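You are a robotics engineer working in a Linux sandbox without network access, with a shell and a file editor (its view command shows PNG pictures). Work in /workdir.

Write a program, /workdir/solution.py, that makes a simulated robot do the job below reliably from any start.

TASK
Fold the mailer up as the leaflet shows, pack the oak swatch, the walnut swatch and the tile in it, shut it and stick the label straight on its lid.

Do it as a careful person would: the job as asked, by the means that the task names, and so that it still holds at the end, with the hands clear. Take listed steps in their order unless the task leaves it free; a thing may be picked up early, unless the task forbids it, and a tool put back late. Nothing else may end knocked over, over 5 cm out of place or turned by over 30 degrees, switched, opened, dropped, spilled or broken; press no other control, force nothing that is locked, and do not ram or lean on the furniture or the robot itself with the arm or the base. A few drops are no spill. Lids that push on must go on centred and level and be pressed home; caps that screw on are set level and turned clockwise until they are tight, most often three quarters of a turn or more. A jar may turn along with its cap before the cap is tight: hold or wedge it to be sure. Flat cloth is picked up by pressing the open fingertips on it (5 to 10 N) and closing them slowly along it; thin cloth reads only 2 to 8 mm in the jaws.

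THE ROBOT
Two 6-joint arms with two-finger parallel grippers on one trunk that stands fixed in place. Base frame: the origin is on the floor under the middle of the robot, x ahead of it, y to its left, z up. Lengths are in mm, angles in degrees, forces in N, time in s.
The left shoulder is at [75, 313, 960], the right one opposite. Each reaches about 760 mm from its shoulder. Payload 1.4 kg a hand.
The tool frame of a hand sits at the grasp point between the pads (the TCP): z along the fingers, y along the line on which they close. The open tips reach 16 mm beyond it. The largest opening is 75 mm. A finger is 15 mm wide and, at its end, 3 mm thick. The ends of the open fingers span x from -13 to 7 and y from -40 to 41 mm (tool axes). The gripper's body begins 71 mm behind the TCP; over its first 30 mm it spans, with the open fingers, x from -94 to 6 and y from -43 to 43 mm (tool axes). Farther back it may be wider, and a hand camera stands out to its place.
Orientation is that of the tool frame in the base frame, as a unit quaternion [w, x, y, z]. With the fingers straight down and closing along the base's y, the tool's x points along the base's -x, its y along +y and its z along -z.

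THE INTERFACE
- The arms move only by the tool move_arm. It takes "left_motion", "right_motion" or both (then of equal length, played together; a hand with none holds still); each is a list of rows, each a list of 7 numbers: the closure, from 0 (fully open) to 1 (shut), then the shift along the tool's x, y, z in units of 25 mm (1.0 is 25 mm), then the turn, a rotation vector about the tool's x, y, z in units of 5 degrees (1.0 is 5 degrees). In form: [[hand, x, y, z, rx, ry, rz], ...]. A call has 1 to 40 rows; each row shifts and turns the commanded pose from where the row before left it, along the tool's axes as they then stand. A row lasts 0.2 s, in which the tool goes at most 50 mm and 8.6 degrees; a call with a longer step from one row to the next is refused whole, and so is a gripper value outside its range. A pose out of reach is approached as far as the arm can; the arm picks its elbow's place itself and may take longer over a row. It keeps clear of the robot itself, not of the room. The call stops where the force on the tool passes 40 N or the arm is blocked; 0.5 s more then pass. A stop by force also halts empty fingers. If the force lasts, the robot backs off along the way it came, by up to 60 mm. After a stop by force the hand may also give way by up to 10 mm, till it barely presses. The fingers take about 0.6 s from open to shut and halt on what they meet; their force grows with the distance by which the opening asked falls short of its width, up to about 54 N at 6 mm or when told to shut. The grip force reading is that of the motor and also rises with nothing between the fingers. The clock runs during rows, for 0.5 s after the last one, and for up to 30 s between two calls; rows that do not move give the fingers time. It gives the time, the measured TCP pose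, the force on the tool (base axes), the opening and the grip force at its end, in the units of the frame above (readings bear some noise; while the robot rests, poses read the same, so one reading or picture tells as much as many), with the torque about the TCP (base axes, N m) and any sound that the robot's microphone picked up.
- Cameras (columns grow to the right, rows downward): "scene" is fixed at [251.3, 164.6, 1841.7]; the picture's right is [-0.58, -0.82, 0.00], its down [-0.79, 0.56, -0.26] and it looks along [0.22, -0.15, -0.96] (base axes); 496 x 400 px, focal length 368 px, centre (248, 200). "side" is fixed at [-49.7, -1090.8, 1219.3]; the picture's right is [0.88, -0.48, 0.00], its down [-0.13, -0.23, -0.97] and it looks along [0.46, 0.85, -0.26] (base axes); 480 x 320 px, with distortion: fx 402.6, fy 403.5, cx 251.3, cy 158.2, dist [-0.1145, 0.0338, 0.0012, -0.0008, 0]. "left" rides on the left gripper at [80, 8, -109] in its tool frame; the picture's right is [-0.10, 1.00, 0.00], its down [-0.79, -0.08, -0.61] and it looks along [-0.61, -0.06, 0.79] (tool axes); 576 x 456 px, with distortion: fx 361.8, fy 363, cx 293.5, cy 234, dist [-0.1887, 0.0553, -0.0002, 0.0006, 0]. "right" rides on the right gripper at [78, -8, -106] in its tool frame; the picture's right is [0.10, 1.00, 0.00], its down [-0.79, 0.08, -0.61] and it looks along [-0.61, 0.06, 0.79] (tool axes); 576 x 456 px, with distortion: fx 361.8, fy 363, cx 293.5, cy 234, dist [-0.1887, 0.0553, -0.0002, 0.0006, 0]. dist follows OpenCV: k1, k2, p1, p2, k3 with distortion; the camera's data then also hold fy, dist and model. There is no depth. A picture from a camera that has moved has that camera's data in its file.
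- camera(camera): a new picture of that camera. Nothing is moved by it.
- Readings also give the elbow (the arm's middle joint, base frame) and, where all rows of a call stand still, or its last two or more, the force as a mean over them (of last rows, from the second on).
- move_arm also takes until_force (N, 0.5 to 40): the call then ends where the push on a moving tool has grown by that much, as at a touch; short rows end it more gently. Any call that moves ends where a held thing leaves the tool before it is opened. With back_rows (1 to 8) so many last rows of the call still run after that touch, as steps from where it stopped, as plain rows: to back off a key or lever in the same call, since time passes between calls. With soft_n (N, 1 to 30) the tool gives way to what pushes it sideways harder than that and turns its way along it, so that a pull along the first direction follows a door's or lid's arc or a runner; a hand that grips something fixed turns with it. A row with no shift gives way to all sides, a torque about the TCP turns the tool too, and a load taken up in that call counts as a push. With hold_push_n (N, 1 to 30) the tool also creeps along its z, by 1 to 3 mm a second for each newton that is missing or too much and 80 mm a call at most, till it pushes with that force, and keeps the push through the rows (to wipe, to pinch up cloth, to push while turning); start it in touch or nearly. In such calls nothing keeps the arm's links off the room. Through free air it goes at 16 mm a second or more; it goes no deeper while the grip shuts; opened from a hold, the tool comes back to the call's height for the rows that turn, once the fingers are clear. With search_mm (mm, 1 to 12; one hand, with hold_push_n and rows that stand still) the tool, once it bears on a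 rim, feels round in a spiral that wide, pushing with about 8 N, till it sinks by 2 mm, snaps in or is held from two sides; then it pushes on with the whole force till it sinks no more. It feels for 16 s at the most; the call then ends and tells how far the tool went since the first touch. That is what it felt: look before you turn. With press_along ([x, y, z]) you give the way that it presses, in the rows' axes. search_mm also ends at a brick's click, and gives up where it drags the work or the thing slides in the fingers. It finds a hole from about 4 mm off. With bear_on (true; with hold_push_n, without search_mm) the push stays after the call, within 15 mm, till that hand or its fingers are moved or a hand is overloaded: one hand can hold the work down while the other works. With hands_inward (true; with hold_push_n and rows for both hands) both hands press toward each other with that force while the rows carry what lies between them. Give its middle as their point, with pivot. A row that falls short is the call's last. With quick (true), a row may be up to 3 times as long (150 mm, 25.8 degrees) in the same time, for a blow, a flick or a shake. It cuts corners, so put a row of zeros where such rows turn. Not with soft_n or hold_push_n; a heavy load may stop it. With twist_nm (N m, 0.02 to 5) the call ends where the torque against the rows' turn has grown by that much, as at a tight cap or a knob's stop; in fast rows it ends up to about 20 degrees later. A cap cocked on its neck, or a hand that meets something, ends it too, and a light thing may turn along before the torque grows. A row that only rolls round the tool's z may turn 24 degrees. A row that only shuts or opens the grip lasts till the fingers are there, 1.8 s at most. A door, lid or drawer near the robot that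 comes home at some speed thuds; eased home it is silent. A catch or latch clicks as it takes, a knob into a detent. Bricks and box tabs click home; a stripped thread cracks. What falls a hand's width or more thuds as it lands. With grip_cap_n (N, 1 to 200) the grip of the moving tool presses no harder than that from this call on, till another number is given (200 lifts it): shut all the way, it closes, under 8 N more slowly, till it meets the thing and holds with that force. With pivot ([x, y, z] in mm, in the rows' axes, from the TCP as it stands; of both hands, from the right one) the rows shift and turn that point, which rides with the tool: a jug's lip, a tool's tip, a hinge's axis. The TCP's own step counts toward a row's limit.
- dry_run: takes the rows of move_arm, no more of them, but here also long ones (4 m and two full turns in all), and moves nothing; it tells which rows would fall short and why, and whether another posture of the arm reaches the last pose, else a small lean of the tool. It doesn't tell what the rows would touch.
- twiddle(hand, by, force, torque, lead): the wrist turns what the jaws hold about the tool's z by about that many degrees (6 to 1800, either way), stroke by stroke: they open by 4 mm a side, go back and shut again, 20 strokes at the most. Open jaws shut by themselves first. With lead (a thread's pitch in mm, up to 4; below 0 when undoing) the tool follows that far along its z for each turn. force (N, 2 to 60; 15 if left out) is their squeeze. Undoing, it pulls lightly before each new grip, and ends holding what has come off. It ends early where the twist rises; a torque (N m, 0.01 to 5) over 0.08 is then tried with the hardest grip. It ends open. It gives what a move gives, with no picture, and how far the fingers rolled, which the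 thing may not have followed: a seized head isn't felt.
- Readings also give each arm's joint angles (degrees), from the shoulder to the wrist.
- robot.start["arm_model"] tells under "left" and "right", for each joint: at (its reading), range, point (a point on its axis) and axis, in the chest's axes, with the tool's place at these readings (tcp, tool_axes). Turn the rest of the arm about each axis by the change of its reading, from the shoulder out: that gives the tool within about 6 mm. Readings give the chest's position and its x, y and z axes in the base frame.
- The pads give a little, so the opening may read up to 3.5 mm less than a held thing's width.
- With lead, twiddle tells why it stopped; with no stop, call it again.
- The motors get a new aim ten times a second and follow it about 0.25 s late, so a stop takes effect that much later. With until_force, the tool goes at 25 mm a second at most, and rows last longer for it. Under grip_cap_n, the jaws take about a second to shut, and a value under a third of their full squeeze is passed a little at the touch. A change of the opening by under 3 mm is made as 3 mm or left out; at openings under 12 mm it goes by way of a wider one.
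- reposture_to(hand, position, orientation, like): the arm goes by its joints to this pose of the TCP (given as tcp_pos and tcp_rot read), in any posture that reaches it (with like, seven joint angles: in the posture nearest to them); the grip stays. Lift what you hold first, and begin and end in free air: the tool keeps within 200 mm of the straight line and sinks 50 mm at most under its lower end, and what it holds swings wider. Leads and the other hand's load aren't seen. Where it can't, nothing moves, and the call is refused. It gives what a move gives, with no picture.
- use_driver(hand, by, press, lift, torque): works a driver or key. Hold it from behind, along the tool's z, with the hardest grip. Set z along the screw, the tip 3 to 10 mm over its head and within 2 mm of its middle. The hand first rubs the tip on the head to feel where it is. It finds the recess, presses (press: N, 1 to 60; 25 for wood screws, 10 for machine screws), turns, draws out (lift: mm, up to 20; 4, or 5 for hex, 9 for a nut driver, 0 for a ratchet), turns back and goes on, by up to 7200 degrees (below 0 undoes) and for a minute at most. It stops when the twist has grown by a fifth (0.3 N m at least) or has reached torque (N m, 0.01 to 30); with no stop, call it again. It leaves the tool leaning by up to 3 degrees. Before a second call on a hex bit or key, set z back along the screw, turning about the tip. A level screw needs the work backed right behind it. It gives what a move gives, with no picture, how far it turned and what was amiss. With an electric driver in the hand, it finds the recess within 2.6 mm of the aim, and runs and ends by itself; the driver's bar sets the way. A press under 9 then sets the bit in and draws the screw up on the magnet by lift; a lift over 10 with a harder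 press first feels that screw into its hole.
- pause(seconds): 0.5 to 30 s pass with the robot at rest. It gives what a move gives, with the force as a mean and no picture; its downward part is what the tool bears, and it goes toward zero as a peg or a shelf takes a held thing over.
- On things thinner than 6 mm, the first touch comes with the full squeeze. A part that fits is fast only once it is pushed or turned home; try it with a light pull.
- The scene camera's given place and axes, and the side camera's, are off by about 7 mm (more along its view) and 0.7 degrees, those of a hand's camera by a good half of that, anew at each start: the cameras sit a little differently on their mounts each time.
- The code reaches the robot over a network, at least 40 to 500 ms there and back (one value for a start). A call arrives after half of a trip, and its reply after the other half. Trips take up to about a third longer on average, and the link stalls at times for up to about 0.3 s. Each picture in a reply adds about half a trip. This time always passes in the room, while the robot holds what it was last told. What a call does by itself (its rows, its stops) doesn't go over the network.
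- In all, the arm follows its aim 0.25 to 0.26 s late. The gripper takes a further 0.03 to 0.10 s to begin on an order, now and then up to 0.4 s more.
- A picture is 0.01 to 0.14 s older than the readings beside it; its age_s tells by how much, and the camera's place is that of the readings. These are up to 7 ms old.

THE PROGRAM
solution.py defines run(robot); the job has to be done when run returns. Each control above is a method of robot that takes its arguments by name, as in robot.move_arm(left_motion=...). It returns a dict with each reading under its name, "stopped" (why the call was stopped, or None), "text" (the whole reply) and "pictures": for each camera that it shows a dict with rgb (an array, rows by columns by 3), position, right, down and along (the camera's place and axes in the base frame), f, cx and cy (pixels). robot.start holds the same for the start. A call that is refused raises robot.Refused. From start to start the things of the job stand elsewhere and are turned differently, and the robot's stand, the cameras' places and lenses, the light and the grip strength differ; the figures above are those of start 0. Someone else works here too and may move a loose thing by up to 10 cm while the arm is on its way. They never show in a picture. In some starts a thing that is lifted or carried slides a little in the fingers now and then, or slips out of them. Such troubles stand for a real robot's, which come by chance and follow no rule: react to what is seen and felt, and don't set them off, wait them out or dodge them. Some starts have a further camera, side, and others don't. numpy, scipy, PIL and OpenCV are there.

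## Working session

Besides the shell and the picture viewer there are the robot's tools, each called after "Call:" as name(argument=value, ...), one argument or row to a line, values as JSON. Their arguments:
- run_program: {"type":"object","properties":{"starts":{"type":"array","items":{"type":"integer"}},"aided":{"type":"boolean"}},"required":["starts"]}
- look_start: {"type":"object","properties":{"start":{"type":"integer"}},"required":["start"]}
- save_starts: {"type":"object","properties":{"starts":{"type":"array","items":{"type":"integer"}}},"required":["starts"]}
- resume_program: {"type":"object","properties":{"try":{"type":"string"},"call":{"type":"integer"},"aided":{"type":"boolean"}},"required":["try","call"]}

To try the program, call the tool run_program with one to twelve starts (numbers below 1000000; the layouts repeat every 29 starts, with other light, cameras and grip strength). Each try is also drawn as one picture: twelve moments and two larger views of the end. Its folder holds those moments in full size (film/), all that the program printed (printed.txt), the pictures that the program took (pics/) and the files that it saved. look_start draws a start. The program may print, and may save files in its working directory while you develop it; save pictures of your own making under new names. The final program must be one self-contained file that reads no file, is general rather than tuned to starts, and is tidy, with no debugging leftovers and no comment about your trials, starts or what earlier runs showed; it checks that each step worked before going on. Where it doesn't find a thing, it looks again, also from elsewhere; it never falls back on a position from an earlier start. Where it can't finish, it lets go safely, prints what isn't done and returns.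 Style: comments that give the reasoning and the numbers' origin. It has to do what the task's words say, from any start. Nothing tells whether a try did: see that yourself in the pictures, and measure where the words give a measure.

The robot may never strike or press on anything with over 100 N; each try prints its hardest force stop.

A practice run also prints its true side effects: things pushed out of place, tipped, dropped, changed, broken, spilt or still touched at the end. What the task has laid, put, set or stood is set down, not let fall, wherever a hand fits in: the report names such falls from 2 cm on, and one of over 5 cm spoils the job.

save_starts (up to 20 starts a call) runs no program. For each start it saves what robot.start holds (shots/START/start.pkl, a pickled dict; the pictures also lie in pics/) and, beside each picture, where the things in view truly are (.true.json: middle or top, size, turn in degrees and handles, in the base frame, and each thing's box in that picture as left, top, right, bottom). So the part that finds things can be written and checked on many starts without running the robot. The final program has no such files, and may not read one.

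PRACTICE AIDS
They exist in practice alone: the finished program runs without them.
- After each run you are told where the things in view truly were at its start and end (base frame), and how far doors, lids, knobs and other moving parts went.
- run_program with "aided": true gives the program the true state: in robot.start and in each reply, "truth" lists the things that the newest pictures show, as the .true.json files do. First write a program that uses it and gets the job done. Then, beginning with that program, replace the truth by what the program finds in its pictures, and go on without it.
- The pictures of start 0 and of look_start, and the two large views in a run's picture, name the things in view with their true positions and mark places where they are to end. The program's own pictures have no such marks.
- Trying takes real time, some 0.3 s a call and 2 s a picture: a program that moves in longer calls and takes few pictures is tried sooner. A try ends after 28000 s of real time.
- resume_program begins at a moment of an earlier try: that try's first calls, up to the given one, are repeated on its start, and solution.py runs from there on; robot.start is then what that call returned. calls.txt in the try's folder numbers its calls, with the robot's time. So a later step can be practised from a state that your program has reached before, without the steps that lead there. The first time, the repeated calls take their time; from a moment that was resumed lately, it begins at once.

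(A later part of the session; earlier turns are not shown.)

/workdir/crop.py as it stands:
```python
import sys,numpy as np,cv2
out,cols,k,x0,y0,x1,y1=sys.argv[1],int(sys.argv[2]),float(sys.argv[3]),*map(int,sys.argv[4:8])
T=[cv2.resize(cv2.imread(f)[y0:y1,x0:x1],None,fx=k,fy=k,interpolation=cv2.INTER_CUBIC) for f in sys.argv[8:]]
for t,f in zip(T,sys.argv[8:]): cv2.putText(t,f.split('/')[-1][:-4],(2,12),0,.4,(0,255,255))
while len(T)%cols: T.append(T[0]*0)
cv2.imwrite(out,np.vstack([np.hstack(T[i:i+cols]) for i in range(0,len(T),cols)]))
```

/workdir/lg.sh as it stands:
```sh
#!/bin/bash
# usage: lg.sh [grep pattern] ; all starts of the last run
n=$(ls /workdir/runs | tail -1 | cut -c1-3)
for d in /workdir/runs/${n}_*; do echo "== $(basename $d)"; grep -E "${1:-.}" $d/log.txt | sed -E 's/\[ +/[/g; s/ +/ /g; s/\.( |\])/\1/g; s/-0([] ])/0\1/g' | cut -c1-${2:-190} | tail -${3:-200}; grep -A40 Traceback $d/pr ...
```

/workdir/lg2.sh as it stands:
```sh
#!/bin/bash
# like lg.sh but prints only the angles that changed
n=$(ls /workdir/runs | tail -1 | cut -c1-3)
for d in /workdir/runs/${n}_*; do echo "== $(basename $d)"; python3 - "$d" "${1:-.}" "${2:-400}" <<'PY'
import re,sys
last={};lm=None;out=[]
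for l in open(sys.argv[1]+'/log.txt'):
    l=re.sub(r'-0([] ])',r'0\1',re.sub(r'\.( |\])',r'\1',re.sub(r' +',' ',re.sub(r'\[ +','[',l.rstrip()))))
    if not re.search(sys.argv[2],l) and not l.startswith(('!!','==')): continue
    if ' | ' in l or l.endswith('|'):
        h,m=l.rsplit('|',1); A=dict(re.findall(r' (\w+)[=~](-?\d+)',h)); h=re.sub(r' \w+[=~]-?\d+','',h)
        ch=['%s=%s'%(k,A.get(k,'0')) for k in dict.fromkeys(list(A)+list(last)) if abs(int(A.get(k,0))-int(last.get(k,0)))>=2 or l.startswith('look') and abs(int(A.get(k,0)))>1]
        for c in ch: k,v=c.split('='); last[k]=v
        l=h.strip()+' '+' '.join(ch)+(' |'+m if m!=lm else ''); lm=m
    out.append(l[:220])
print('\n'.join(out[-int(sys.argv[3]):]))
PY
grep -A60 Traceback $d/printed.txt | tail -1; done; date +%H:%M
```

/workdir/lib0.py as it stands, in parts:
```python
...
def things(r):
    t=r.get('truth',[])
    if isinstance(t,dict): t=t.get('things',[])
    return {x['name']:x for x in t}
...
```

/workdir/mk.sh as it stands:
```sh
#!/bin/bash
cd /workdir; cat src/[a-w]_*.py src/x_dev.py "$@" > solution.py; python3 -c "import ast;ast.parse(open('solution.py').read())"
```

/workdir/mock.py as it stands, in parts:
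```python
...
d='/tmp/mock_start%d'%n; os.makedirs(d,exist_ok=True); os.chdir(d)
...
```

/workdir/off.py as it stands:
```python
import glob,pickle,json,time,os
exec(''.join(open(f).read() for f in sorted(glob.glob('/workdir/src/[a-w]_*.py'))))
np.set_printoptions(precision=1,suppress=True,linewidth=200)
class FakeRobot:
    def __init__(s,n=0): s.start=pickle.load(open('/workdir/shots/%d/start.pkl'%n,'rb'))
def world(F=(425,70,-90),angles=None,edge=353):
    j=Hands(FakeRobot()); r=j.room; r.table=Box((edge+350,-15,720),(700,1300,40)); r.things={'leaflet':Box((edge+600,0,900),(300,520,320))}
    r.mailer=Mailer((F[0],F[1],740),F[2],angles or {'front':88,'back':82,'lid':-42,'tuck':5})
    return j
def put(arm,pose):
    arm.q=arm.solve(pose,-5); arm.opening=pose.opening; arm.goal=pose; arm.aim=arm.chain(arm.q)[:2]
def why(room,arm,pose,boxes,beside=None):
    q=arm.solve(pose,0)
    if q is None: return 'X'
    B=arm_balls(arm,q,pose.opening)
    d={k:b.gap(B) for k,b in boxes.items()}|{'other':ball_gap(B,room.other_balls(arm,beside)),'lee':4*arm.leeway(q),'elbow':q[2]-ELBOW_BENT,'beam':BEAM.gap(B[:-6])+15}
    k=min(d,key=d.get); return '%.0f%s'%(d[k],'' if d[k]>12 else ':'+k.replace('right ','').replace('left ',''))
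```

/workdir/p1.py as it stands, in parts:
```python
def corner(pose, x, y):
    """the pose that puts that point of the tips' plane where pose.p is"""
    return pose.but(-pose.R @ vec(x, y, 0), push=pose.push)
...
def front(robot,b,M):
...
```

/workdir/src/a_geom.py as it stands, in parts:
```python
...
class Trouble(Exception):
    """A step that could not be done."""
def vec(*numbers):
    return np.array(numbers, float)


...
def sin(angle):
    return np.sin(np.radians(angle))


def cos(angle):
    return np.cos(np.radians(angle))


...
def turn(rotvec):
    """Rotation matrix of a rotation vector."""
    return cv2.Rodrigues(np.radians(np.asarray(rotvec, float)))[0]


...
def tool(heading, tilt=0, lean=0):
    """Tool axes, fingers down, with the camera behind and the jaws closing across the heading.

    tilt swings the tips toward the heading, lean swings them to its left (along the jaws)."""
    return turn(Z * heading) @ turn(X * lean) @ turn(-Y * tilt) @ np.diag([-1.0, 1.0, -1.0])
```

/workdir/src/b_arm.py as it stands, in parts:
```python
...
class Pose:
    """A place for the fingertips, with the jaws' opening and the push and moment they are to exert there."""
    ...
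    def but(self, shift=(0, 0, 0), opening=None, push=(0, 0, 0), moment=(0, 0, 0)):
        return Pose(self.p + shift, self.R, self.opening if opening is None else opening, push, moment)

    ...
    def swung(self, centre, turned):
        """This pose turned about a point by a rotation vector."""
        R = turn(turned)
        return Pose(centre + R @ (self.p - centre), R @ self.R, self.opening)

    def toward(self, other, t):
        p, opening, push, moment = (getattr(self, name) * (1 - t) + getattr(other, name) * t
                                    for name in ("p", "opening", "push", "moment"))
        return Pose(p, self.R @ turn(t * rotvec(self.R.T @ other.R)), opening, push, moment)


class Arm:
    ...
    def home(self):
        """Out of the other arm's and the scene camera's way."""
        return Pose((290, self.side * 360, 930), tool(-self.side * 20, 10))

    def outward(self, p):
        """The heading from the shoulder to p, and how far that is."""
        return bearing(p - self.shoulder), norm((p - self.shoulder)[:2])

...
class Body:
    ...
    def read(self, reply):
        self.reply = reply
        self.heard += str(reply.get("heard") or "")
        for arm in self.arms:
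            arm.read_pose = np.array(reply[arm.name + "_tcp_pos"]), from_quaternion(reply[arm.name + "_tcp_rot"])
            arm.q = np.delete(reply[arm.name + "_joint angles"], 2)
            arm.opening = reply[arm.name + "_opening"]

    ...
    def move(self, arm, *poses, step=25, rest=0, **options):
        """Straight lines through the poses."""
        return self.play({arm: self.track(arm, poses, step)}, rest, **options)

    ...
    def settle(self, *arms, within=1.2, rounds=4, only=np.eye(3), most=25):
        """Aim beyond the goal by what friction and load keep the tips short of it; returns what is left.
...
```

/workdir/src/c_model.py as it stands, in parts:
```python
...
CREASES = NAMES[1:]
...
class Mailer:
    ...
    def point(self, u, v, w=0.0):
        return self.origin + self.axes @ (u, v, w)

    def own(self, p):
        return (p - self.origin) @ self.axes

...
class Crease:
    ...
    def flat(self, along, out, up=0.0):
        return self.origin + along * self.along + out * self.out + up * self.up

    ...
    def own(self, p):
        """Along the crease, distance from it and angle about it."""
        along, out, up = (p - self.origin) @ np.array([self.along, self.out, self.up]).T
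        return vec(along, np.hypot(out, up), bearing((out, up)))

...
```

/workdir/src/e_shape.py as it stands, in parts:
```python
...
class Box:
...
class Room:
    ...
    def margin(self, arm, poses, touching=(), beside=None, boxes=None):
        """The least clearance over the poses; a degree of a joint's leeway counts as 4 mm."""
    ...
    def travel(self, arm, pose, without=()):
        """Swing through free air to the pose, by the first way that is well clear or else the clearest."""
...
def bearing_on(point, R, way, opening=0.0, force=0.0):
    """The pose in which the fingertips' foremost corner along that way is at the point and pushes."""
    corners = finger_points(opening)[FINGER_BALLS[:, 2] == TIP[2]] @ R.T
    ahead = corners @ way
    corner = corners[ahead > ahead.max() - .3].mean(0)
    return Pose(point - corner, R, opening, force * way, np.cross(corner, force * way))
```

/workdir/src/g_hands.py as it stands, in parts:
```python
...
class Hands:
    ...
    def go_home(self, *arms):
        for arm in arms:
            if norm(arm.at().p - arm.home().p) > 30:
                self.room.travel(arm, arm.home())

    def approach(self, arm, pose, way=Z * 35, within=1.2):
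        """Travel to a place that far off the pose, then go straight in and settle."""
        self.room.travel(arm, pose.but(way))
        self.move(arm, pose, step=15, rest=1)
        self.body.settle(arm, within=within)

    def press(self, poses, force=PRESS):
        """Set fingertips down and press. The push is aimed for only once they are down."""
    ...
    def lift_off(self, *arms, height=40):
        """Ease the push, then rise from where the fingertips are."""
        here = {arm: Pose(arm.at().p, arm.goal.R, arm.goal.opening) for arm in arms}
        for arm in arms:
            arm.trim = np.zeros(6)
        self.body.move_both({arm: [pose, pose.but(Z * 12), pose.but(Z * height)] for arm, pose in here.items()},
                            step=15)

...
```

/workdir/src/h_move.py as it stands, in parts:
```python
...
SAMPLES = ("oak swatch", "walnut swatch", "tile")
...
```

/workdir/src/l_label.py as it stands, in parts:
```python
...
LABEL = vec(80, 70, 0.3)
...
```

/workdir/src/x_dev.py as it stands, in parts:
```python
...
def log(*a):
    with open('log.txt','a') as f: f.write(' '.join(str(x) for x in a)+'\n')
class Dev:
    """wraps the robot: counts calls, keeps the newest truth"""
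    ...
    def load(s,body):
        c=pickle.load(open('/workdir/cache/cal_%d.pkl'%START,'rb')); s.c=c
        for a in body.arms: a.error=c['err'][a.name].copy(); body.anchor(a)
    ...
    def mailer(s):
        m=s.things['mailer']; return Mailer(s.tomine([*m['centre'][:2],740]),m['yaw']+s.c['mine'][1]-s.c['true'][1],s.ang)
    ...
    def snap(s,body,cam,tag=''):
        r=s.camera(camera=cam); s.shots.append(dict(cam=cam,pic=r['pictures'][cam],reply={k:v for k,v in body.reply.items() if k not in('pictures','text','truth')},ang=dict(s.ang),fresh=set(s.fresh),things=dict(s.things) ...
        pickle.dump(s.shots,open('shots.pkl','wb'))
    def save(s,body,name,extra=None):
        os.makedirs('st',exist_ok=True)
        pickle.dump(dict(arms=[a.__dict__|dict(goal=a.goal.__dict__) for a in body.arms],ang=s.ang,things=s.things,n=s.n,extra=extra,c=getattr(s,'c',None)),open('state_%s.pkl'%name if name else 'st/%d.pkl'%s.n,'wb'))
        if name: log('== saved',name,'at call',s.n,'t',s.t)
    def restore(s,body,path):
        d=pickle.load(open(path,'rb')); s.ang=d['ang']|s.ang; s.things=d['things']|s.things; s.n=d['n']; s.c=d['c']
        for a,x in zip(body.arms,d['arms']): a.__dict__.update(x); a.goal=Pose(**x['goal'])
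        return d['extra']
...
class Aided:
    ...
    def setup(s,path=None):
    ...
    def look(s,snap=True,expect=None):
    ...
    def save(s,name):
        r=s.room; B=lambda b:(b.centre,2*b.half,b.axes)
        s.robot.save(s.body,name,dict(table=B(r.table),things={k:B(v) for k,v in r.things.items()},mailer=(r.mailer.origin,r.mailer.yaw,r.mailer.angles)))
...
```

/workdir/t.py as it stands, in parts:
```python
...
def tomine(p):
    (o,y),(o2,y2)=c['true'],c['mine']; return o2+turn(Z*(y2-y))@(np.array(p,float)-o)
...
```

Call:
resume_program(
  try="058_start0",
  call=580,
  aided=true,
)

```text
start 0: the program ran to its end; ended at 1046 s after 25 calls; force stops 0; side effects: fs label is still touched; picture: runs/059_start0/film.png
truly, at the start (base frame, mm): mailer middle [438.0, -3.0, 741.0], turned -88.0 degrees; oak swatch middle [640.0, 194.0, 748.0], turned 129.0 degrees; mailer inside top [442.0, -2.0, 743.0], turned -88.0 degrees; walnut swatch middle [683.0, 360.0, 748.0], turned 10.0 degrees; tile middle [446.0, 298.0, 748.0], turned 61.0 degrees; label middle [642.0, -330.0, 815.0], turned -105.0 degrees; mailer front wall middle [350.0, -5.0, 741.0], turned to -0.0 degrees (shut 90.0, open 0.0); mailer right front ear middle [355.0, -120.0, 741.0], turned to -0.0 degrees (shut 90.0, open 0.0); mailer left front ear middle [348.0, 110.0, 741.0], turned to -0.0 degrees (shut 90.0, open 0.0); mailer right outer wall middle [442.0, -127.0, 741.0], turned to -0.0 degrees (shut 90.0, open 0.0); mailer right wall top middle [443.0, -162.0, 741.0], turned to 0.0 degrees (shut 90.0, open 0.0); mailer right inner wall middle [444.0, -197.0, 741.0], turned to 0.0 degrees (shut 90.0, open 0.0); mailer left outer wall middle [434.0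, 122.0, 741.0], turned to -0.0 degrees (shut 90.0, open 0.0); mailer back wall middle [526.0, 0.0, 741.0], turned to -0.0 degrees (shut 90.0, open 0.0); mailer right back ear middle [528.0, -115.0, 741.0], turned to 0.0 degrees (shut 90.0, open 0.0); mailer left wall top middle [433.0, 157.0, 741.0], turned to 0.0 degrees (shut 90.0, open 0.0)
truly, at the end (base frame, mm): mailer middle [421.0, 8.0, 741.0], turned -94.0 degrees; label middle [502.0, -249.0, 892.0], turned -99.0 degrees; label feeder middle [534.0, -299.0, 777.0], turned -103.0 degrees; mailer right wall top middle [415.0, -82.0, 805.0], turned to 84.6 degrees (shut 90.0, open 0.0); mailer right outer wall middle [414.0, -85.0, 773.0], turned to 89.6 degrees (shut 90.0, open 0.0); mailer right inner wall middle [415.0, -78.0, 774.0], turned to 94.7 degrees (shut 90.0, open 0.0); mailer lid middle [421.0, 8.0, 802.0], turned to 91.0 degrees (shut 90.0, open 0.0); mailer back wall middle [476.0, 4.0, 773.0], turned to 91.2 degrees (shut 90.0, open 0.0); mailer left wall top middle [427.0, 98.0, 804.0], turned to 91.9 degrees (shut 90.0, open 0.0); mailer tuck flap middle [367.0, 12.0, 772.0], turned to 88.6 degrees (shut 90.0, open 0.0); mailer front wall middle [364.0, 12.0, 773.0], turned to 89.2 degrees (shut 90.0, open 0.0); mailer left outer wall middle [427.0, 101.0, 773.0], turned to 89.6 degrees (shut 90.0, open 0.0); mailer left lid wing middle [427.0, 90.0, 779.0], turned to 90.0 degrees (shut 90.0, open 0.0)
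truly, parts that move: mailer front wall turns from 90 (shut) to 0 (open) degrees: -0 at the start, -0 to 89.2 on the way, 89.2 at the end; mailer right front ear turns from 90 (shut) to 0 (open) degrees: -0 at the start, -0 to -0 on the way, -0 at the end; mailer left front ear turns from 90 (shut) to 0 (open) degrees: -0 at the start, -0 to -0 on the way, -0 at the end; mailer right outer wall turns from 90 (shut) to 0 (open) degrees: -0 at the start, -0 to 89.6 on the way, 89.6 at the end; mailer right wall top turns from 90 (shut) to 0 (open) degrees: 0 at the start, 0 to 84.6 on the way, 84.6 at the end; mailer right inner wall turns from 90 (shut) to 0 (open) degrees: 0 at the start, 0 to 94.7 on the way, 94.7 at the end; mailer left outer wall turns from 90 (shut) to 0 (open) degrees: -0 at the start, -0 to 89.6 on the way, 89.6 at the end; mailer back wall turns from 90 (shut) to 0 (open) degrees: -0 at the start, -0 to 91.2 on the way, 91.2 at the end
```

```bash
cd /workdir && ./lg2.sh . 26; python3 crop.py v/a.png 5 1 130 0 420 340 $(ls runs/059_start0/pics/*.png | tail -10)
```

```text
== 059_start0
#581 run r [293 76 83] e[1 0 0] F[-2 0 1] o0 F=89 B=91 RFe=90 LFe=90 RBe=90 LBe=90 Ro=90 Lo=90 Rt=85 Lt=92 Ri=95 Li=88 lid=91 tuck=89 Rw=90 Lw=90 | 421 8 741 y-94 t0
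#582 run r [293 77 85] e[1 2 2] F[-1 -1 1] o24 
== open [498.0, -293.0, 818.0] -102.0 0 [815.0, 821.0] feeder [545.0, -302.0, 777.0]
#584 run r [290 46 74] e[2 0 -4] F[1 1 -1] o24 
== away [498.0, -293.0, 815.0] -102.0 0 [815.0, 816.0] feeder [545.0, -302.0, 777.0]
#586 run r [318 40 79] e[-1 -1 -4] F[-1 1 -1] o30 
#588 settled r [319 41 83] e[1 -1 0] F[-1 0 -1] o30 
#589 run r [323 70 86] e[0 -1 3] F[-1 -1 0] o30 
#591 settled r [322 72 82] e[-1 0 -1] F[-1 0 0] o30 
#592 run r [323 72 82] e[0 0 -1] F[0 1 -1] o0 
== gripped [500.0, -293.0, 822.0] -102.0 0 [815.0, 829.0] feeder [545.0, -302.0, 777.0]
#594 run r [321 72 83] e[4 0 -10] F[1 8 -8] o0 
== up 10 [500.0, -293.0, 822.0] -102.0 0 [815.0, 830.0] feeder [545.0, -302.0, 777.0]
#596 run r [318 66 84] e[6 -7 -19] F[2 8 -8] o0 
== up 20 [494.0, -290.0, 823.0] -103.0 0 [815.0, 831.0] feeder [539.0, -301.0, 777.0]
#598 run r [307 70 111] e[2 -4 -8] F[0 0 0] o0 
== up 35 [495.0, -278.0, 836.0] -102.0 36 [815.0, 858.0] feeder [534.0, -299.0, 777.0]
#600 run r [297 75 129] e[-1 0 -4] F[1 0 0] o0 
== up 50 [498.0, -269.0, 853.0] -99.0 42 [827.0, 878.0] feeder [534.0, -299.0, 777.0]
#602 run r [288 75 149] e[0 -1 -4] F[0 -1 -1] o0 
== up 70 [499.0, -259.0, 872.0] -99.0 42 [847.0, 898.0] feeder [534.0, -299.0, 777.0]
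#604 run r [278 77 169] e[0 0 -4] F[1 1 -1] o0 
== up 90 [502.0, -249.0, 892.0] -99.0 42 [867.0, 918.0] feeder [534.0, -299.0, 777.0]
== saved held at call 605 t 1045.9
03:03
```

View /workdir/v/a.png

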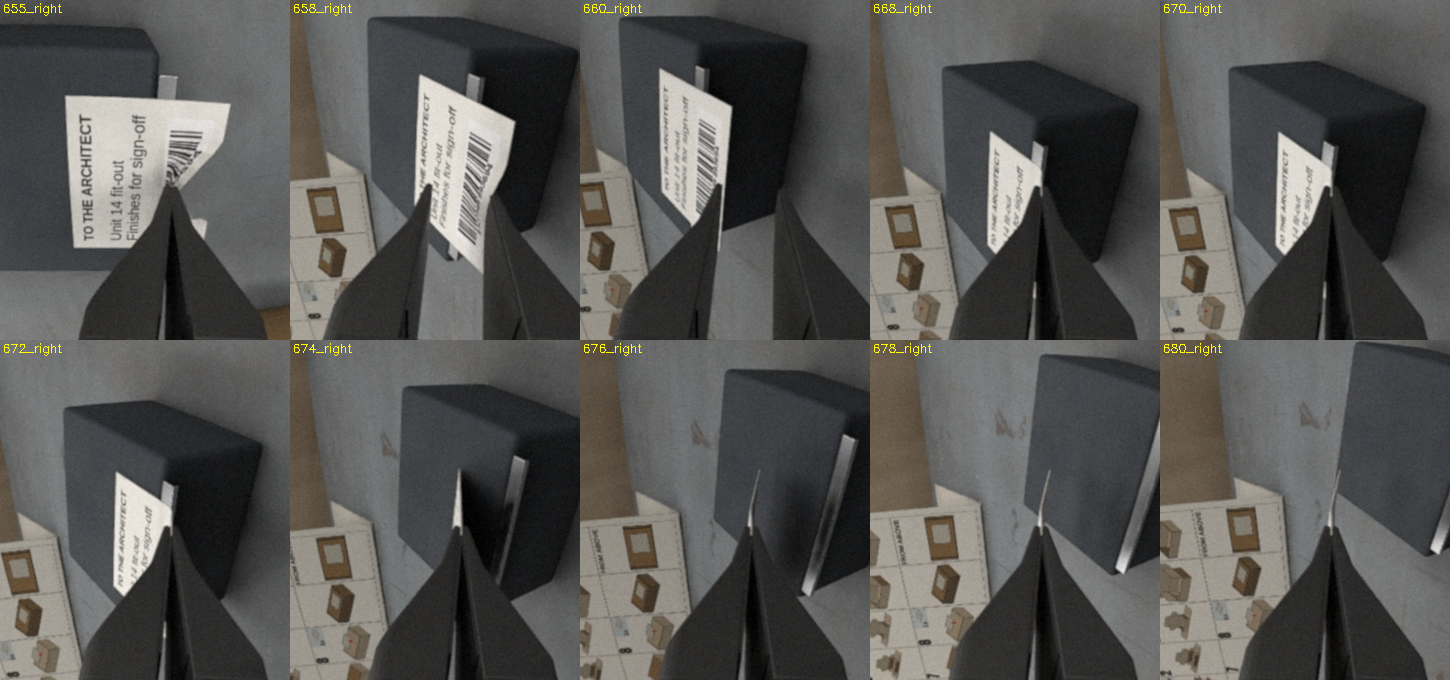

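```bash
cd /workdir && cat > e34.py <<'E'
class J(Aided,Labeller): pass
def run(robot):
    j=J(Dev(robot)); j.setup('058_start0/state_held.pkl'); L,R=j.body.arms; room=j.room; d=j.robot
    keep=dict(d.things); d.restore(j.body,'/workdir/runs/059_start0/st/592.pkl')
    def lab(tag):
        d.snap(j.body,'right'); x=d.things['label']; log('==',tag,x['centre'],x['yaw'],x['tilt'],x['foot_top_z'],'feeder',d.things.get('label feeder',{}).get('centre'),np.round(np.array(j.body.reply['right_ft_torque'])@A,2).tolist())
    label=Box(d.tomine((498,-293,815)),LABEL,turn(Z*-102)); A=label.axes
    G=R.goal
    for a in (3,6,10,15,22,30):
        j.move(R,G.swung(label.centre+A@(24,0,0),-a*A[:,1]).but(push=Z*2),step=4,rest=1); lab('roll %d'%a)
    for k in (5,10,20,35):
        j.move(R,G.swung(label.centre+A@(24,0,0),-30*A[:,1]).but(A@(-k*.27,0,k),push=Z*2),step=4,rest=1); lab('up %d'%k)
E
./mk.sh e34.py && python3 mock.py runs/059_start0/st/592.pkl | tail -4
```

```text
mock ok, t=13
```

Call:
resume_program(
  try="059_start0",
  call=592,
  aided=true,
)

```text
start 0: the program ran to its end; ended at 1048 s after 20 calls; force stops 0; side effects: fs label is still touched; picture: runs/060_start0/film.png
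truly, at the start (base frame, mm): mailer middle [438.0, -3.0, 741.0], turned -88.0 degrees; oak swatch middle [640.0, 194.0, 748.0], turned 129.0 degrees; mailer inside top [442.0, -2.0, 743.0], turned -88.0 degrees; walnut swatch middle [683.0, 360.0, 748.0], turned 10.0 degrees; tile middle [446.0, 298.0, 748.0], turned 61.0 degrees; label middle [642.0, -330.0, 815.0], turned -105.0 degrees; mailer front wall middle [350.0, -5.0, 741.0], turned to -0.0 degrees (shut 90.0, open 0.0); mailer right front ear middle [355.0, -120.0, 741.0], turned to -0.0 degrees (shut 90.0, open 0.0); mailer left front ear middle [348.0, 110.0, 741.0], turned to -0.0 degrees (shut 90.0, open 0.0); mailer right outer wall middle [442.0, -127.0, 741.0], turned to -0.0 degrees (shut 90.0, open 0.0); mailer right wall top middle [443.0, -162.0, 741.0], turned to 0.0 degrees (shut 90.0, open 0.0); mailer right inner wall middle [444.0, -197.0, 741.0], turned to 0.0 degrees (shut 90.0, open 0.0); mailer left outer wall middle [434.0, 122.0, 741.0], turned to -0.0 degrees (shut 90.0, open 0.0); mailer back wall middle [526.0, 0.0, 741.0], turned to -0.0 degrees (shut 90.0, open 0.0); mailer right back ear middle [528.0, -115.0, 741.0], turned to 0.0 degrees (shut 90.0, open 0.0); mailer left wall top middle [433.0, 157.0, 741.0], turned to 0.0 degrees (shut 90.0, open 0.0)
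truly, at the end (base frame, mm): label middle [505.0, -292.0, 846.0], turned -105.0 degrees; label feeder middle [545.0, -302.0, 777.0], turned -102.0 degrees; mailer right wall top middle [415.0, -82.0, 805.0], turned to 84.6 degrees (shut 90.0, open 0.0); mailer right outer wall middle [414.0, -85.0, 773.0], turned to 89.6 degrees (shut 90.0, open 0.0); mailer right inner wall middle [415.0, -78.0, 774.0], turned to 94.7 degrees (shut 90.0, open 0.0); mailer lid middle [421.0, 8.0, 802.0], turned to 91.0 degrees (shut 90.0, open 0.0); mailer back wall middle [476.0, 4.0, 773.0], turned to 91.2 degrees (shut 90.0, open 0.0); mailer left wall top middle [427.0, 98.0, 804.0], turned to 91.9 degrees (shut 90.0, open 0.0); mailer tuck flap middle [367.0, 12.0, 772.0], turned to 88.6 degrees (shut 90.0, open 0.0); mailer front wall middle [364.0, 12.0, 773.0], turned to 89.2 degrees (shut 90.0, open 0.0); mailer left outer wall middle [427.0, 101.0, 773.0], turned to 89.6 degrees (shut 90.0, open 0.0); mailer left lid wing middle [427.0, 90.0, 779.0], turned to 90.0 degrees (shut 90.0, open 0.0)
truly, parts that move: mailer front wall turns from 90 (shut) to 0 (open) degrees: -0 at the start, -0 to 89.2 on the way, 89.2 at the end; mailer right front ear turns from 90 (shut) to 0 (open) degrees: -0 at the start, -0 to -0 on the way, -0 at the end; mailer left front ear turns from 90 (shut) to 0 (open) degrees: -0 at the start, -0 to -0 on the way, -0 at the end; mailer right outer wall turns from 90 (shut) to 0 (open) degrees: -0 at the start, -0 to 89.6 on the way, 89.6 at the end; mailer right wall top turns from 90 (shut) to 0 (open) degrees: 0 at the start, 0 to 84.6 on the way, 84.6 at the end; mailer right inner wall turns from 90 (shut) to 0 (open) degrees: 0 at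 the start, 0 to 94.7 on the way, 94.7 at the end; mailer left outer wall turns from 90 (shut) to 0 (open) degrees: -0 at the start, -0 to 89.6 on the way, 89.6 at the end; mailer back wall turns from 90 (shut) to 0 (open) degrees: -0 at the start, -0 to 91.2 on the way, 91.2 at the end
```

```bash
cd /workdir && ./lg2.sh . 22; python3 crop.py v/a.png 5 1.2 170 60 410 260 $(ls runs/060_start0/pics/*.png | tail -10)
```

```text
== 060_start0
#593 run r [321 71 84] e[-1 0 0] F[1 -4 1] o0 F=89 B=91 RFe=90 LFe=90 RBe=90 LBe=90 Ro=90 Lo=90 Rt=85 Lt=92 Ri=95 Li=88 lid=91 tuck=89 Rw=90 Lw=90 | 421 8 741 y-94 t0
== roll 3 [500.0, -293.0, 823.0] -102.0 3 [815.0, 832.0] feeder [545.0, -302.0, 777.0] [-0.05, 0.05, 0.18]
#595 run r [322 71 85] e[0 0 1] F[1 -3 1] o0 
== roll 6 [500.0, -293.0, 824.0] -102.0 4 [815.0, 834.0] feeder [545.0, -302.0, 777.0] [-0.05, 0.04, 0.11]
#597 run r [321 72 85] e[0 0 1] F[1 -3 0] o0 
== roll 10 [500.0, -293.0, 825.0] -102.0 2 [815.0, 834.0] feeder [545.0, -302.0, 777.0] [-0.04, 0.07, 0.15]
#599 run r [320 72 86] e[-1 0 2] F[1 -3 1] o0 
== roll 15 [500.0, -292.0, 825.0] -102.0 0 [815.0, 836.0] feeder [545.0, -302.0, 777.0] [-0.05, 0.09, 0.21]
#601 run r [319 75 92] e[0 3 7] F[-1 -2 1] o0 
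== roll 22 [503.0, -294.0, 828.0] -103.0 8 [815.0, 841.0] feeder [545.0, -302.0, 777.0] [-0.07, 0.01, 0.04]
#603 run r [317 75 90] e[-1 3 5] F[0 -2 2] o0 
== roll 30 [504.0, -293.0, 828.0] -104.0 2 [815.0, 841.0] feeder [545.0, -302.0, 777.0] [-0.05, 0.03, 0.05]
#605 run r [316 75 94] e[-1 3 4] F[0 -1 0] o0 
== up 5 [504.0, -293.0, 830.0] -103.0 8 [815.0, 844.0] feeder [545.0, -302.0, 777.0] [-0.02, 0.05, 0.05]
#607 run r [315 75 98] e[0 3 3] F[0 0 -1] o0 
== up 10 [504.0, -292.0, 832.0] -103.0 17 [815.0, 848.0] feeder [545.0, -302.0, 777.0] [-0.03, 0.05, 0.07]
#609 run r [312 79 111] e[-1 6 6] F[0 0 -1] o0 
== up 20 [507.0, -292.0, 838.0] -105.0 24 [815.0, 861.0] feeder [545.0, -302.0, 777.0] [0.01, 0.06, 0.03]
#611 run r [310 78 128] e[1 4 7] F[0 0 -2] o0 
== up 35 [505.0, -292.0, 846.0] -105.0 36 [815.0, 877.0] feeder [545.0, -302.0, 777.0] [0.02, 0.02, 0.01]
03:05
```

View /workdir/v/a.png

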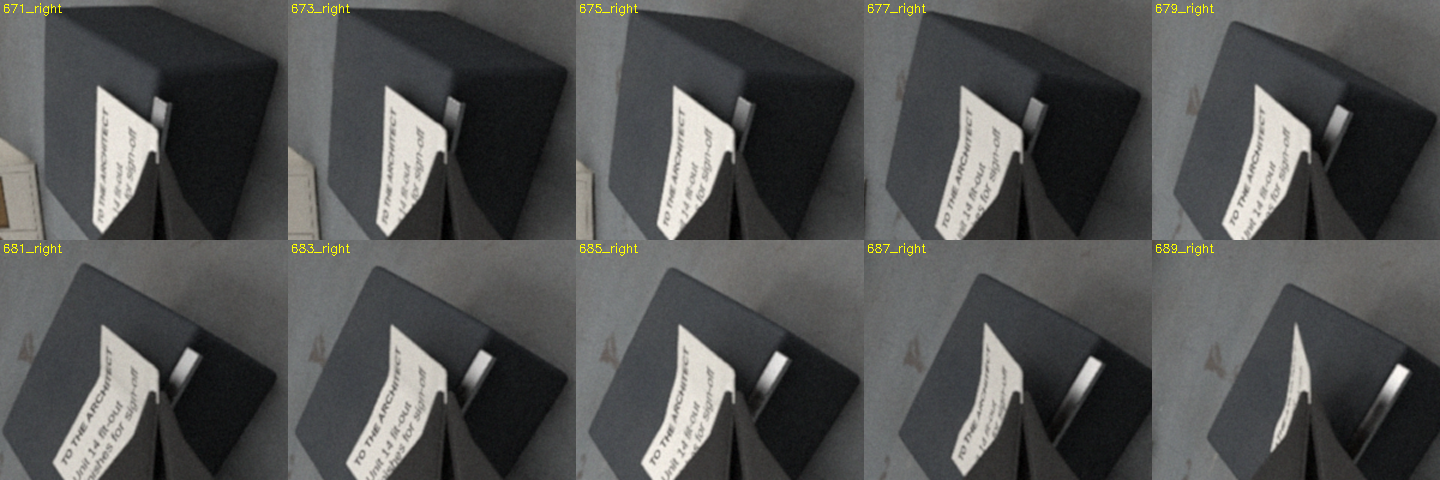

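```bash
cd /workdir && cat > src/l_label.py <<'E'

# ---------------------------------------------------------------- the label

LABEL = vec(80, 70, 0.3)
PEEL_EDGE = -11.5       # where the label leaves the feeder, from its middle; 24 mm stand out
CORNER = vec(31, 11)    # the fingertips hold it this far right of its middle, and this far from that line
LID_TOP = 65.0


def label_grip(label, slope, skew, opening=0.0):
    """Jaws on the label's near right corner, which they bend up by the slope. skew turns them in their plane."""
    place = vec(CORNER[0], PEEL_EDGE - CORNER[1] * cos(slope), CORNER[1] * sin(slope))
    return Pose(label.centre + label.axes @ place, tool(label.yaw + 180, skew, slope - 90), opening)


class Labeller(Shutter):
    """The leaflet's step 8."""

    @staticmethod
    def label_taking(label, slope, skew):
        """Before the label, with the lower fingertip under it, gripping it, peeling it, and clear of the feeder."""
        grip = label_grip(label, slope, skew)
        lower = label.centre + label.axes @ (CORNER[0], PEEL_EDGE - CORNER[1] - 2, -7)
        under = Pose(lower + 15 * grip.R[:, 1] * np.sign(grip.R[2, 1]), grip.R, 30)
        peeled = grip.swung(label.centre + label.axes @ (24, 0, 0), -16 * label.axes[:, 1])
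        return [under.but(label.axes @ (0, -30, 0)), under, grip, peeled,
                peeled.but(label.axes @ (-12, 0, 40)), peeled.but(label.axes @ (-20, 0, 85))]
E
cat > t.py <<'E'
from off import *
j=world(); R=j.right; room=j.room; put(j.left,j.left.home())
tb={'table':Box((700,0,720),(1000,1300,40))}
def m(ps,boxes): return min((why(room,R,p,boxes) for p in ps),key=lambda w:-99 if w=='X' else int(w.split(':')[0]))[:5].ljust(5)
for n in range(29):
    T={}
    for c in('scene','left','right','side'):
        try: T|={t['name']:t for t in json.load(open('/workdir/shots/%d/pics/000_%s.true.json'%(n,c)))['things']}
        except: pass
    l=T['label']; A=turn(Z*l['yaw']); c=np.array(l['centre']); h=l['yaw']+90
    boxes=tb|{'feeder':Box(c+A@(0,58,-48),(120,118,74),A)}
    out=[]
    for slope in (35,50):
      for skew in (-30,-15,0,15,30):
        out.append(m(Labeller.label_taking(Box(c,LABEL,A),slope,skew),boxes))
      out.append('|')
    print('%2d'%n,c[:2],h,*out)
for box in ((420,0),(430,-50)):
  for slope in (20,28,35):
    print(box,slope,[m([label_grip(Box((*box,805),LABEL,turn(Z*-90)),slope,skew).but(Z*h) for h in (0,60)],tb) for skew in (-30,-15,0,15,30)])
E
python3 t.py
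```

```text
 0 [ 642. -330.] -15.0 20    22    24    22    21    | 11:el 22    23    22    21    |
 1 [ 449. -402.] 7.0 0:lee 21    X     X     X     | 20    22    4:lee X     X     |
 2 [ 303. -319.] 21.0 X     X     X     X     X     | X     X     X     X     X     |
 3 [ 528. -403.] 8.0 20    22    5:lee X     X     | 20    22    10:le X     X     |
 4 [ 301. -338.] 4.0 X     X     X     X     X     | X     X     X     X     X     |
 5 [ 578. -208.] -5.0 20    22    24    22    21    | 20    22    23    22    21    |
 6 [ 459. -435.] -9.0 20    22    24    15    X     | 20    22    23    22    X     |
 7 [ 475. -475.] 7.0 4:lee X     X     X     X     | X     X     X     X     X     |
 8 [ 540. -312.] 4.0 20    22    24    22    2:lee | 20    22    23    22    18    |
 9 [ 529. -373.] -1.0 20    22    24    22    X     | 20    22    23    22    3:lee |
10 [ 541. -441.] -16.0 20    22    24    22    21    | 20    22    23    22    21    |
11 [ 475. -320.] -20.0 20    22    24    22    21    | 20    22    23    22    21    |
12 [ 414. -345.] -22.0 20    22    23    X     X     | 20    22    23    22    21    |
13 [ 460. -346.] -24.0 20    22    24    22    21    | 20    22    23    22    21    |
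14 [ 560. -291.] 1.0 20    22    24    22    21    | 20    22    23    22    21    |
15 [ 463. -406.] -1.0 20    22    24    X     X     | 20    22    23    8:lee X     |
16 [ 511. -264.] -29.0 20    22    24    22    21    | X     22    23    22    21    |
17 [ 392. -388.] -24.0 20    22    X     X     X     | 20    22    23    22    21    |
18 [ 402. -348.] 37.0 X     X     X     X     X     | X     X     X     X     X     |
19 [ 461. -503.] -16.0 20    22    24    12:le X     | 20    22    23    22    X     |
20 [ 597. -406.] 13.0 15    10:le X     X     X     | 13    10:le X     X     X     |
21 [ 584. -357.] -16.0 20    22    24    22    21    | 20    22    23    22    21    |
22 [ 570. -349.] 13.0 20    22    12    X     X     | 20    22    18    X     X     |
23 [ 330. -382.] 0.0 X     X     X     X     X     | X     X     X     X     X     |
24 [ 459. -377.] -2.0 20    22    24    17    X     | 20    22    23    22    X     |
25 [ 382. -307.] -30.0 20    22    24    X     X     | 20    22    23    22    0:lee |
26 [ 373. -480.] 0.0 X     X     X     X     X     | 11:le X     X     X     X     |
27 [ 340. -345.] -29.0 20    22    X     X     X     | 20    22    23    X     X     |
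28 [ 395. -359.] 26.0 X     X     X     X     X     | X     X     X     X     X     |
(420, 0) 20 ['29   ', '35   ', '24   ', '22   ', '9:lee']
(420, 0) 28 ['37   ', '51   ', '53   ', '52   ', '49   ']
(420, 0) 35 ['41   ', '61   ', '69   ', '68   ', '67   ']
(430, -50) 20 ['29   ', '39   ', '32   ', '27   ', 'X    ']
(430, -50) 28 ['37   ', '51   ', '59   ', '57   ', '48   ']
(430, -50) 35 ['45   ', '61   ', '69   ', '68   ', '67   ']
```

```bash
cd /workdir && cat > src/l_label.py <<'E'

# ---------------------------------------------------------------- the label

LABEL = vec(80, 70, 0.3)
PEEL_EDGE = -11.5       # where the label leaves the feeder, from its middle; 24 mm stand out
CORNER = vec(31, 11)    # the fingertips hold it this far beside its middle, and this far from that line
LID_TOP = 65.0


class LabelGrip:
    """Jaws above and below a near corner of the label (end 1: the right one).

    The camera is on their right (side 1) or left, and skew turns them in their own plane."""

    def __init__(self, end, side, skew):
        self.end, self.side, self.skew = end, side, skew

    def holding(self, label, slope, opening=0.0):
        """The label lies flat but for that corner, which is bent up by the slope."""
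        place = vec(self.end * CORNER[0], PEEL_EDGE - CORNER[1] * cos(slope), CORNER[1] * sin(slope))
        return Pose(label.centre + label.axes @ place,
                    tool(label.yaw + 90 + 90 * self.side, self.skew, self.side * (slope - 90)), opening)

    def taking(self, label, slope):
        """Before the label, with the lower fingertip under it, gripping it, peeling it, and clear of the feeder."""
        grip, axes = self.holding(label, slope), label.axes * (self.end, 1, 1)
        lower = label.centre + axes @ (CORNER[0], PEEL_EDGE - CORNER[1] - 2, -7)
        under = Pose(lower + 15 * grip.R[:, 1] * np.sign(grip.R[2, 1]), grip.R, 30)
        peeled = grip.swung(label.centre + axes @ (24, 0, 0), -14 * self.end * axes[:, 1])
        return [under.but(axes @ (0, -30, 0)), under, grip, peeled,
                peeled.but(axes @ (-12, 0, 40)), peeled.but(axes @ (-20, 0, 85))]


class Labeller(Shutter):
    """The leaflet's step 8."""
E
cat > t.py <<'E'
from off import *
import itertools
j=world(); R=j.right; room=j.room; put(j.left,j.left.home())
tb={'table':Box((700,0,720),(1000,1300,40))}
def m(ps,boxes): return room.margin(R,ps,boxes=boxes)
for box in ((420,0),(430,-50),(440,-100)):
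  for side in (1,-1):
    print(box,side,[np.round([max(m([LabelGrip(end,side,skew).holding(Box((*box,805),LABEL,turn(Z*-90)),slope).but(Z*h) for h in (0,60)],tb) for slope in (25,35)) for skew in range(-60,61,15)]) for end in (1,-1)])
for n in (1,2,4,7,18,20,23,26,27,28):
    T={}
    for c in('scene','left','right','side'):
        try: T|={t['name']:t for t in json.load(open('/workdir/shots/%d/pics/000_%s.true.json'%(n,c)))['things']}
        except: pass
    l=T['label']; A=turn(Z*l['yaw']); c=np.array(l['centre']); h=l['yaw']+90
    boxes=tb|{'feeder':Box(c+A@(0,58,-48),(120,118,74),A)}
    print('%2d'%n,c[:2],h,end=': ')
    for side in (1,-1):
      for end in (1,-1):
        print('s%d e%d'%(side,end),[k for k in range(-60,61,15) if max(m(LabelGrip(end,side,k).taking(Box(c,LABEL,A),slope),boxes) for slope in (25,35,45,55))>10],end=' ')
    print()
E
python3 t.py
```

```text
(420, 0) 1 [array([-inf, -inf,  41.,  61.,  69.,  68.,  67.,  62.,  27.]), array([-inf, -inf, -inf,  48.,  69.,  68.,  67.,  62.,  39.])]
(420, 0) -1 [array([  8.,  27.,  41.,  35., -inf, -inf, -inf, -inf, -inf]), array([  8.,  27.,  34.,  17., -inf, -inf, -inf, -inf, -inf])]
(430, -50) 1 [array([-inf, -inf,  45.,  61.,  69.,  68.,  67.,  62.,  35.]), array([-inf, -inf,  34.,  61.,  69.,  68.,  67.,  62.,  37.])]
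(430, -50) -1 [array([  8.,  27.,  45.,  41.,  22., -inf, -inf, -inf, -inf]), array([  8.,  27.,  39.,  34., -inf, -inf, -inf, -inf, -inf])]
(440, -100) 1 [array([-inf,  27.,  45.,  61.,  69.,  68.,  67.,  62.,  39.]), array([-inf, -inf,  45.,  61.,  69.,  68.,  67.,  62.,  39.])]
(440, -100) -1 [array([  8.,  27.,  45.,  61.,  49.,   0., -inf, -inf, -inf]), array([  8.,  27.,  45.,  38.,  21., -inf, -inf, -inf, -inf])]
 1 [ 449. -402.] 7.0: s1 e1 [-30, -15] s1 e-1 [-60, -45, -30, -15, 0, 15] s-1 e1 [-45, -30, -15, 0, 15, 30, 45, 60] s-1 e-1 [-30, -15, 0, 15, 30, 45, 60] 
 2 [ 303. -319.] 21.0: s1 e1 [] s1 e-1 [] s-1 e1 [-45, -30, -15, 0] s-1 e-1 [-30, -15, 0] 
 4 [ 301. -338.] 4.0: s1 e1 [] s1 e-1 [-45] s-1 e1 [-60, -45, -30, -15, 0] s-1 e-1 [-30, -15] 
 7 [ 475. -475.] 7.0: s1 e1 [-30] s1 e-1 [-60, -45, -30, -15, 0] s-1 e1 [-30, -15, 0, 15, 30, 45, 60] s-1 e-1 [-30, -15, 0, 15, 30, 45, 60] 
18 [ 402. -348.] 37.0: s1 e1 [] s1 e-1 [] s-1 e1 [-30, -15, 0, 15, 30, 45] s-1 e-1 [-15, 0, 15, 30] 
20 [ 597. -406.] 13.0: s1 e1 [-30, -15] s1 e-1 [-60, -45, -30, -15, 0, 15] s-1 e1 [-30, -15, 0, 15, 30, 45, 60] s-1 e-1 [-30, -15, 0, 15, 30, 45, 60] 
23 [ 330. -382.] 0.0: s1 e1 [-30, 0] s1 e-1 [-60, -45, -30, -15] s-1 e1 [-45, -30, -15, 0, 15] s-1 e-1 [-30, -15, 0, 15] 
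26 [ 373. -480.] 0.0: s1 e1 [-30] s1 e-1 [-60, -45, -30, -15] s-1 e1 [-45, -30, -15, 0, 15, 30, 45] s-1 e-1 [-30, -15, 0, 15, 30, 45, 60] 
27 [ 340. -345.] -29.0: s1 e1 [-30, -15, 0, 15, 45] s1 e-1 [-45, -30, -15, 0, 15] s-1 e1 [-45, -30] s-1 e-1 [] 
28 [ 395. -359.] 26.0: s1 e1 [] s1 e-1 [-45, -30] s-1 e1 [-30, -15, 0, 15, 30, 45] s-1 e-1 [-30, -15, 0, 15, 30] 
```

```bash
cd /workdir && python3 - <<'E'
s=open('src/l_label.py').read()
s=s.replace('''

class Labeller(Shutter):
    """The leaflet's step 8."""
''','''
    def laying(self, label, slope):
        """The label slopes straight out of the jaws, so its far edge touches first; then it is let down flat."""
        edge, R = label.centre + label.axes @ (0, LABEL[1] / 2, 0), self.holding(label, slope).R

        def hanging(angle):
            hinge = edge + (LABEL[1] / 2 - PEEL_EDGE) * label.axes @ (0, -cos(angle), sin(angle))
            return Pose(self.holding(label, slope).p + hinge - label.centre - PEEL_EDGE * label.axes[:, 1], R)

        return [hanging(slope).but(Z * 45)] + [hanging(angle) for angle in np.linspace(slope + 6, 0, 6)]


class Labeller(Shutter):
    """The leaflet's step 8."""

    def label_place(self):
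        """In the middle of the lid, to be read from the front."""
        return Box(self.mailer.point(0, 0, LID_TOP), LABEL, self.mailer.axes)

    def laying_slope(self, grip):
        """The flattest slope at which the hand can lay the label, or None."""
        return next((slope for slope in (22, 28, 35, 42)
                     if self.room.margin(self.right, grip.laying(self.label_place(), slope), ("lid",)) > 3), None)

    def take_label(self, label):
        """Peel the label off by a corner. Pulled by the middle or straight out, it takes the feeder along."""
        arm, found = self.right, []
        for side, skew in ((1, 0), (1, 15), (1, -15), (-1, -15), (-1, -30), (1, -30), (-1, -45)):
            grip = LabelGrip(1, side, skew)
            found += [(abs(skew) + abs(slope - 33), grip, slope) for slope in (25, 33, 42, 52)
                      if self.room.margin(arm, grip.taking(label, slope), ("feeder",)) > 14 and self.laying_slope(grip)]
        if not found:
            raise Trouble("the label is out of reach")
        _, grip, slope = min(found, key=lambda each: each[0])
        before, under, held, *away = grip.taking(label, slope)
        self.approach(arm, before, label.axes @ (0, -10, 25))
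        self.move(arm, under, step=8, rest=1)
        self.body.settle(arm, within=1.5)
        self.move(arm, under.toward(held, .5), held, step=3, rest=2)
        self.move(arm, *[pose.but(push=Z * 1.5) for pose in away], step=4, rest=1)
        return grip

    def lay_label(self, grip):
        """Lay the label down, pin it with the left hand and draw the right one out from under its corner."""
        arm, place = self.right, self.label_place()
        over, *down = grip.laying(place, self.laying_slope(grip))
        self.approach(arm, over, Z * 30)
        self.move(arm, down[0], step=8, rest=1)
        self.body.settle(arm, within=1)
        self.look()
        self.move(arm, *down[1:], step=3, rest=1)
        self.look()
        self.press({self.left: self.dab(-14, 10)}, 8)
        up = arm.goal.R[:, 1] * np.sign(arm.goal.R[2, 1])
        free = arm.goal.but(up * 7, 14)
        self.move(arm, free, rest=1)
        self.look()
        self.move(arm, free.but(place.axes @ (0, -30, 3)), free.but(place.axes @ (20, -45, 30)), step=6)
        self.lift_off(self.left)

    def dab(self, u, v):
        return bearing_on(self.mailer.point(u, v, LID_TOP), tool(self.mailer.yaw + 60, 8), -Z)

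    def smooth_label(self):
        """Press it on all over, from the middle outward. Rubbing would push the light box about."""
        arm = self.left
        self.approach(arm, self.dab(0, 0).but(Z * 8))
        for u in (0, 16, 32, -16, -32):
            for v in (0, 24, -24):
                pose = self.dab(u, v)
                self.move(arm, pose.but(Z * 10), pose, pose.but(push=-Z * 10), step=8, rest=2)
                self.move(arm, pose, pose.but(Z * 10), step=8)
        self.lift_off(arm)
''')
open('src/l_label.py','w').write(s)
E
cat > e31.py <<'E'
class J(Aided,Labeller): pass
def run(robot):
    j=J(Dev(robot)); j.setup('053_start0/state_shut2.pkl'); L,R=j.body.arms; room=j.room; d=j.robot
    for n in SAMPLES: room.things.pop(n,0)
    def lab(tag=''):
        d.snap(j.body,'right'); x=d.things['label']; log('==',tag,j.mailer.own(d.tomine(x['centre'])),x['yaw'],x['tilt'],x['foot_top_z'],'feeder',d.things.get('label feeder',{}).get('centre'))
    j.look=lab
    x=d.things['label']; label=Box(d.tomine(x['centre']),LABEL,turn(Z*x['yaw'])); A=label.axes
    g=j.take_label(label); lab('held'); log('==',g.__dict__,j.laying_slope(g)); j.save('held')
    j.lay_label(g); j.go_home(R); d.snap(j.body,'left'); lab('laid')
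    j.smooth_label(); room.travel(L,j.mailer.pose((0,30,130),-30,10,0,75)); d.snap(j.body,'left'); j.go_home(L); d.snap(j.body,'scene'); lab('end')
E
./mk.sh e31.py && python3 mock.py runs/053_start0/state_shut2.pkl | tail -8; grep == /tmp/mock_start0/log.txt | sed -n 2p
```

```text
  File "/workdir/solution.py", line 964, in move
    if not self.body.move(arm, *poses, **options):
  File "/workdir/solution.py", line 305, in move
    return self.play({arm: self.track(arm, poses, step)}, rest, **options)
  File "/workdir/solution.py", line 282, in track
    raise Trouble("the %s hand can't reach %s" % (arm.name, np.round(pose.p)))
<run_path>.Trouble: the left hand can't reach [447. -35. 820.]

== {'end': 1, 'side': 1, 'skew': 0} 22
```

```bash
cd /workdir && sed -i 's/        return bearing_on(self.mailer.point(u, v, LID_TOP), tool(self.mailer.yaw + 60, 8), -Z)/        return bearing_on(self.mailer.point(u, v, LID_TOP), tool(self.mailer.yaw + 45, 24), -Z)/' src/l_label.py; ./mk.sh e31.py && python3 mock.py runs/053_start0/state_shut2.pkl | tail -8
```

```text
!! commanded gap 0 in row 2 of 3 left
#550 press l [-9. 15. 68.] e[0. 0. 0.] F[-1.  0. -1.] o0 F~89 B~91 RFe~90 LFe~90 RBe~90 LBe~90 Ro~90
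!! commanded gap -7 in row 0 of 1 right
#551 lay_label r [ 31. -19.  76.] e[ 0. -0.  0.] F[-0.  1.  0.] o14 F~89 B~91 RFe~90 LFe~90 RBe~90 L
!! commanded gap -5 in row 0 of 13 right
#552 lay_label r [ 51. -64. 106.] e[0. 0. 0.] F[-0.  1.  0.] o14 F~89 B~91 RFe~90 LFe~90 RBe~90 LBe~
mock ok, t=113
```

```bash
cd /workdir && cat > t.py <<'E'
from off import *
j=world((420,0,-90),dict.fromkeys(CREASES,90)); L,R=j.body.arms; room=j.room; M=room.mailer
place=Box(M.point(0,0,65),LABEL,M.axes)
for side,skew in ((1,0),(1,15),(1,-15),(1,-30),(-1,-15),(-1,-30),(-1,-45)):
    P=LabelGrip(1,side,skew).holding(place,25,14); put(R,P)
    print(side,skew,[ '%d/%d:%.0f'%(h,t,room.margin(L,[bearing_on(M.point(-22,16,65),tool(-90+h,t),-Z,0,8)],('lid',),boxes={'t':room.table})) for h in (-20,0,20,45) for t in (30,42,52)])
E
python3 t.py
```

```text
1 0 ['-20/30:12', '-20/42:18', '-20/52:24', '0/30:4', '0/42:3', '0/52:4', '20/30:-6', '20/42:-8', '20/52:-10', '45/30:-12', '45/42:-13', '45/52:-16']
1 15 ['-20/30:18', '-20/42:32', '-20/52:41', '0/30:18', '0/42:23', '0/52:26', '20/30:12', '20/42:12', '20/52:13', '45/30:3', '45/42:1', '45/52:1']
1 -15 ['-20/30:-2', '-20/42:1', '-20/52:5', '0/30:-13', '0/42:-11', '0/52:-12', '20/30:-12', '20/42:-17', '20/52:-17', '45/30:-13', '45/42:-19', '45/52:-31']
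1 -30 ['-20/30:-14', '-20/42:-13', '-20/52:-11', '0/30:-23', '0/42:-25', '0/52:-24', '20/30:-21', '20/42:-25', '20/52:-29', '45/30:-43', '45/42:-34', '45/52:-39']
-1 -15 ['-20/30:28', '-20/42:42', '-20/52:43', '0/30:28', '0/42:43', '0/52:44', '20/30:30', '20/42:42', '20/52:46', '45/30:33', '45/42:37', '45/52:42']
-1 -30 ['-20/30:39', '-20/42:43', '-20/52:45', '0/30:33', '0/42:44', '0/52:45', '20/30:31', '20/42:44', '20/52:47', '45/30:33', '45/42:38', '45/52:46']
-1 -45 ['-20/30:40', '-20/42:45', '-20/52:47', '0/30:36', '0/42:46', '0/52:47', '20/30:32', '20/42:44', '20/52:49', '45/30:34', '45/42:39', '45/52:47']
```

```bash
cd /workdir && python3 - <<'E'
s=open('src/l_label.py').read()
s=s.replace("((1, 0), (1, 15), (1, -15), (-1, -15), (-1, -30), (1, -30), (-1, -45))","((-1, -15), (-1, -30), (-1, -45), (1, 15), (1, 30), (1, 0))")
s=s.replace("(abs(skew) + abs(slope - 33), grip, slope)","(abs(skew + 15) + abs(slope - 33), grip, slope)")
s=s.replace("self.press({self.left: self.dab(-14, 10)}, 8)","self.press({self.left: bearing_on(self.mailer.point(-18, 8, LID_TOP), tool(self.mailer.yaw - 20, 42), -Z)}, 8)")
open('src/l_label.py','w').write(s)
E
./mk.sh e31.py && python3 mock.py runs/053_start0/state_shut2.pkl | tail -8; grep == /tmp/mock_start0/log.txt | sed -n 2p
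```

```text
mock ok, t=115
== {'end': 1, 'side': 1, 'skew': 0} 22
```

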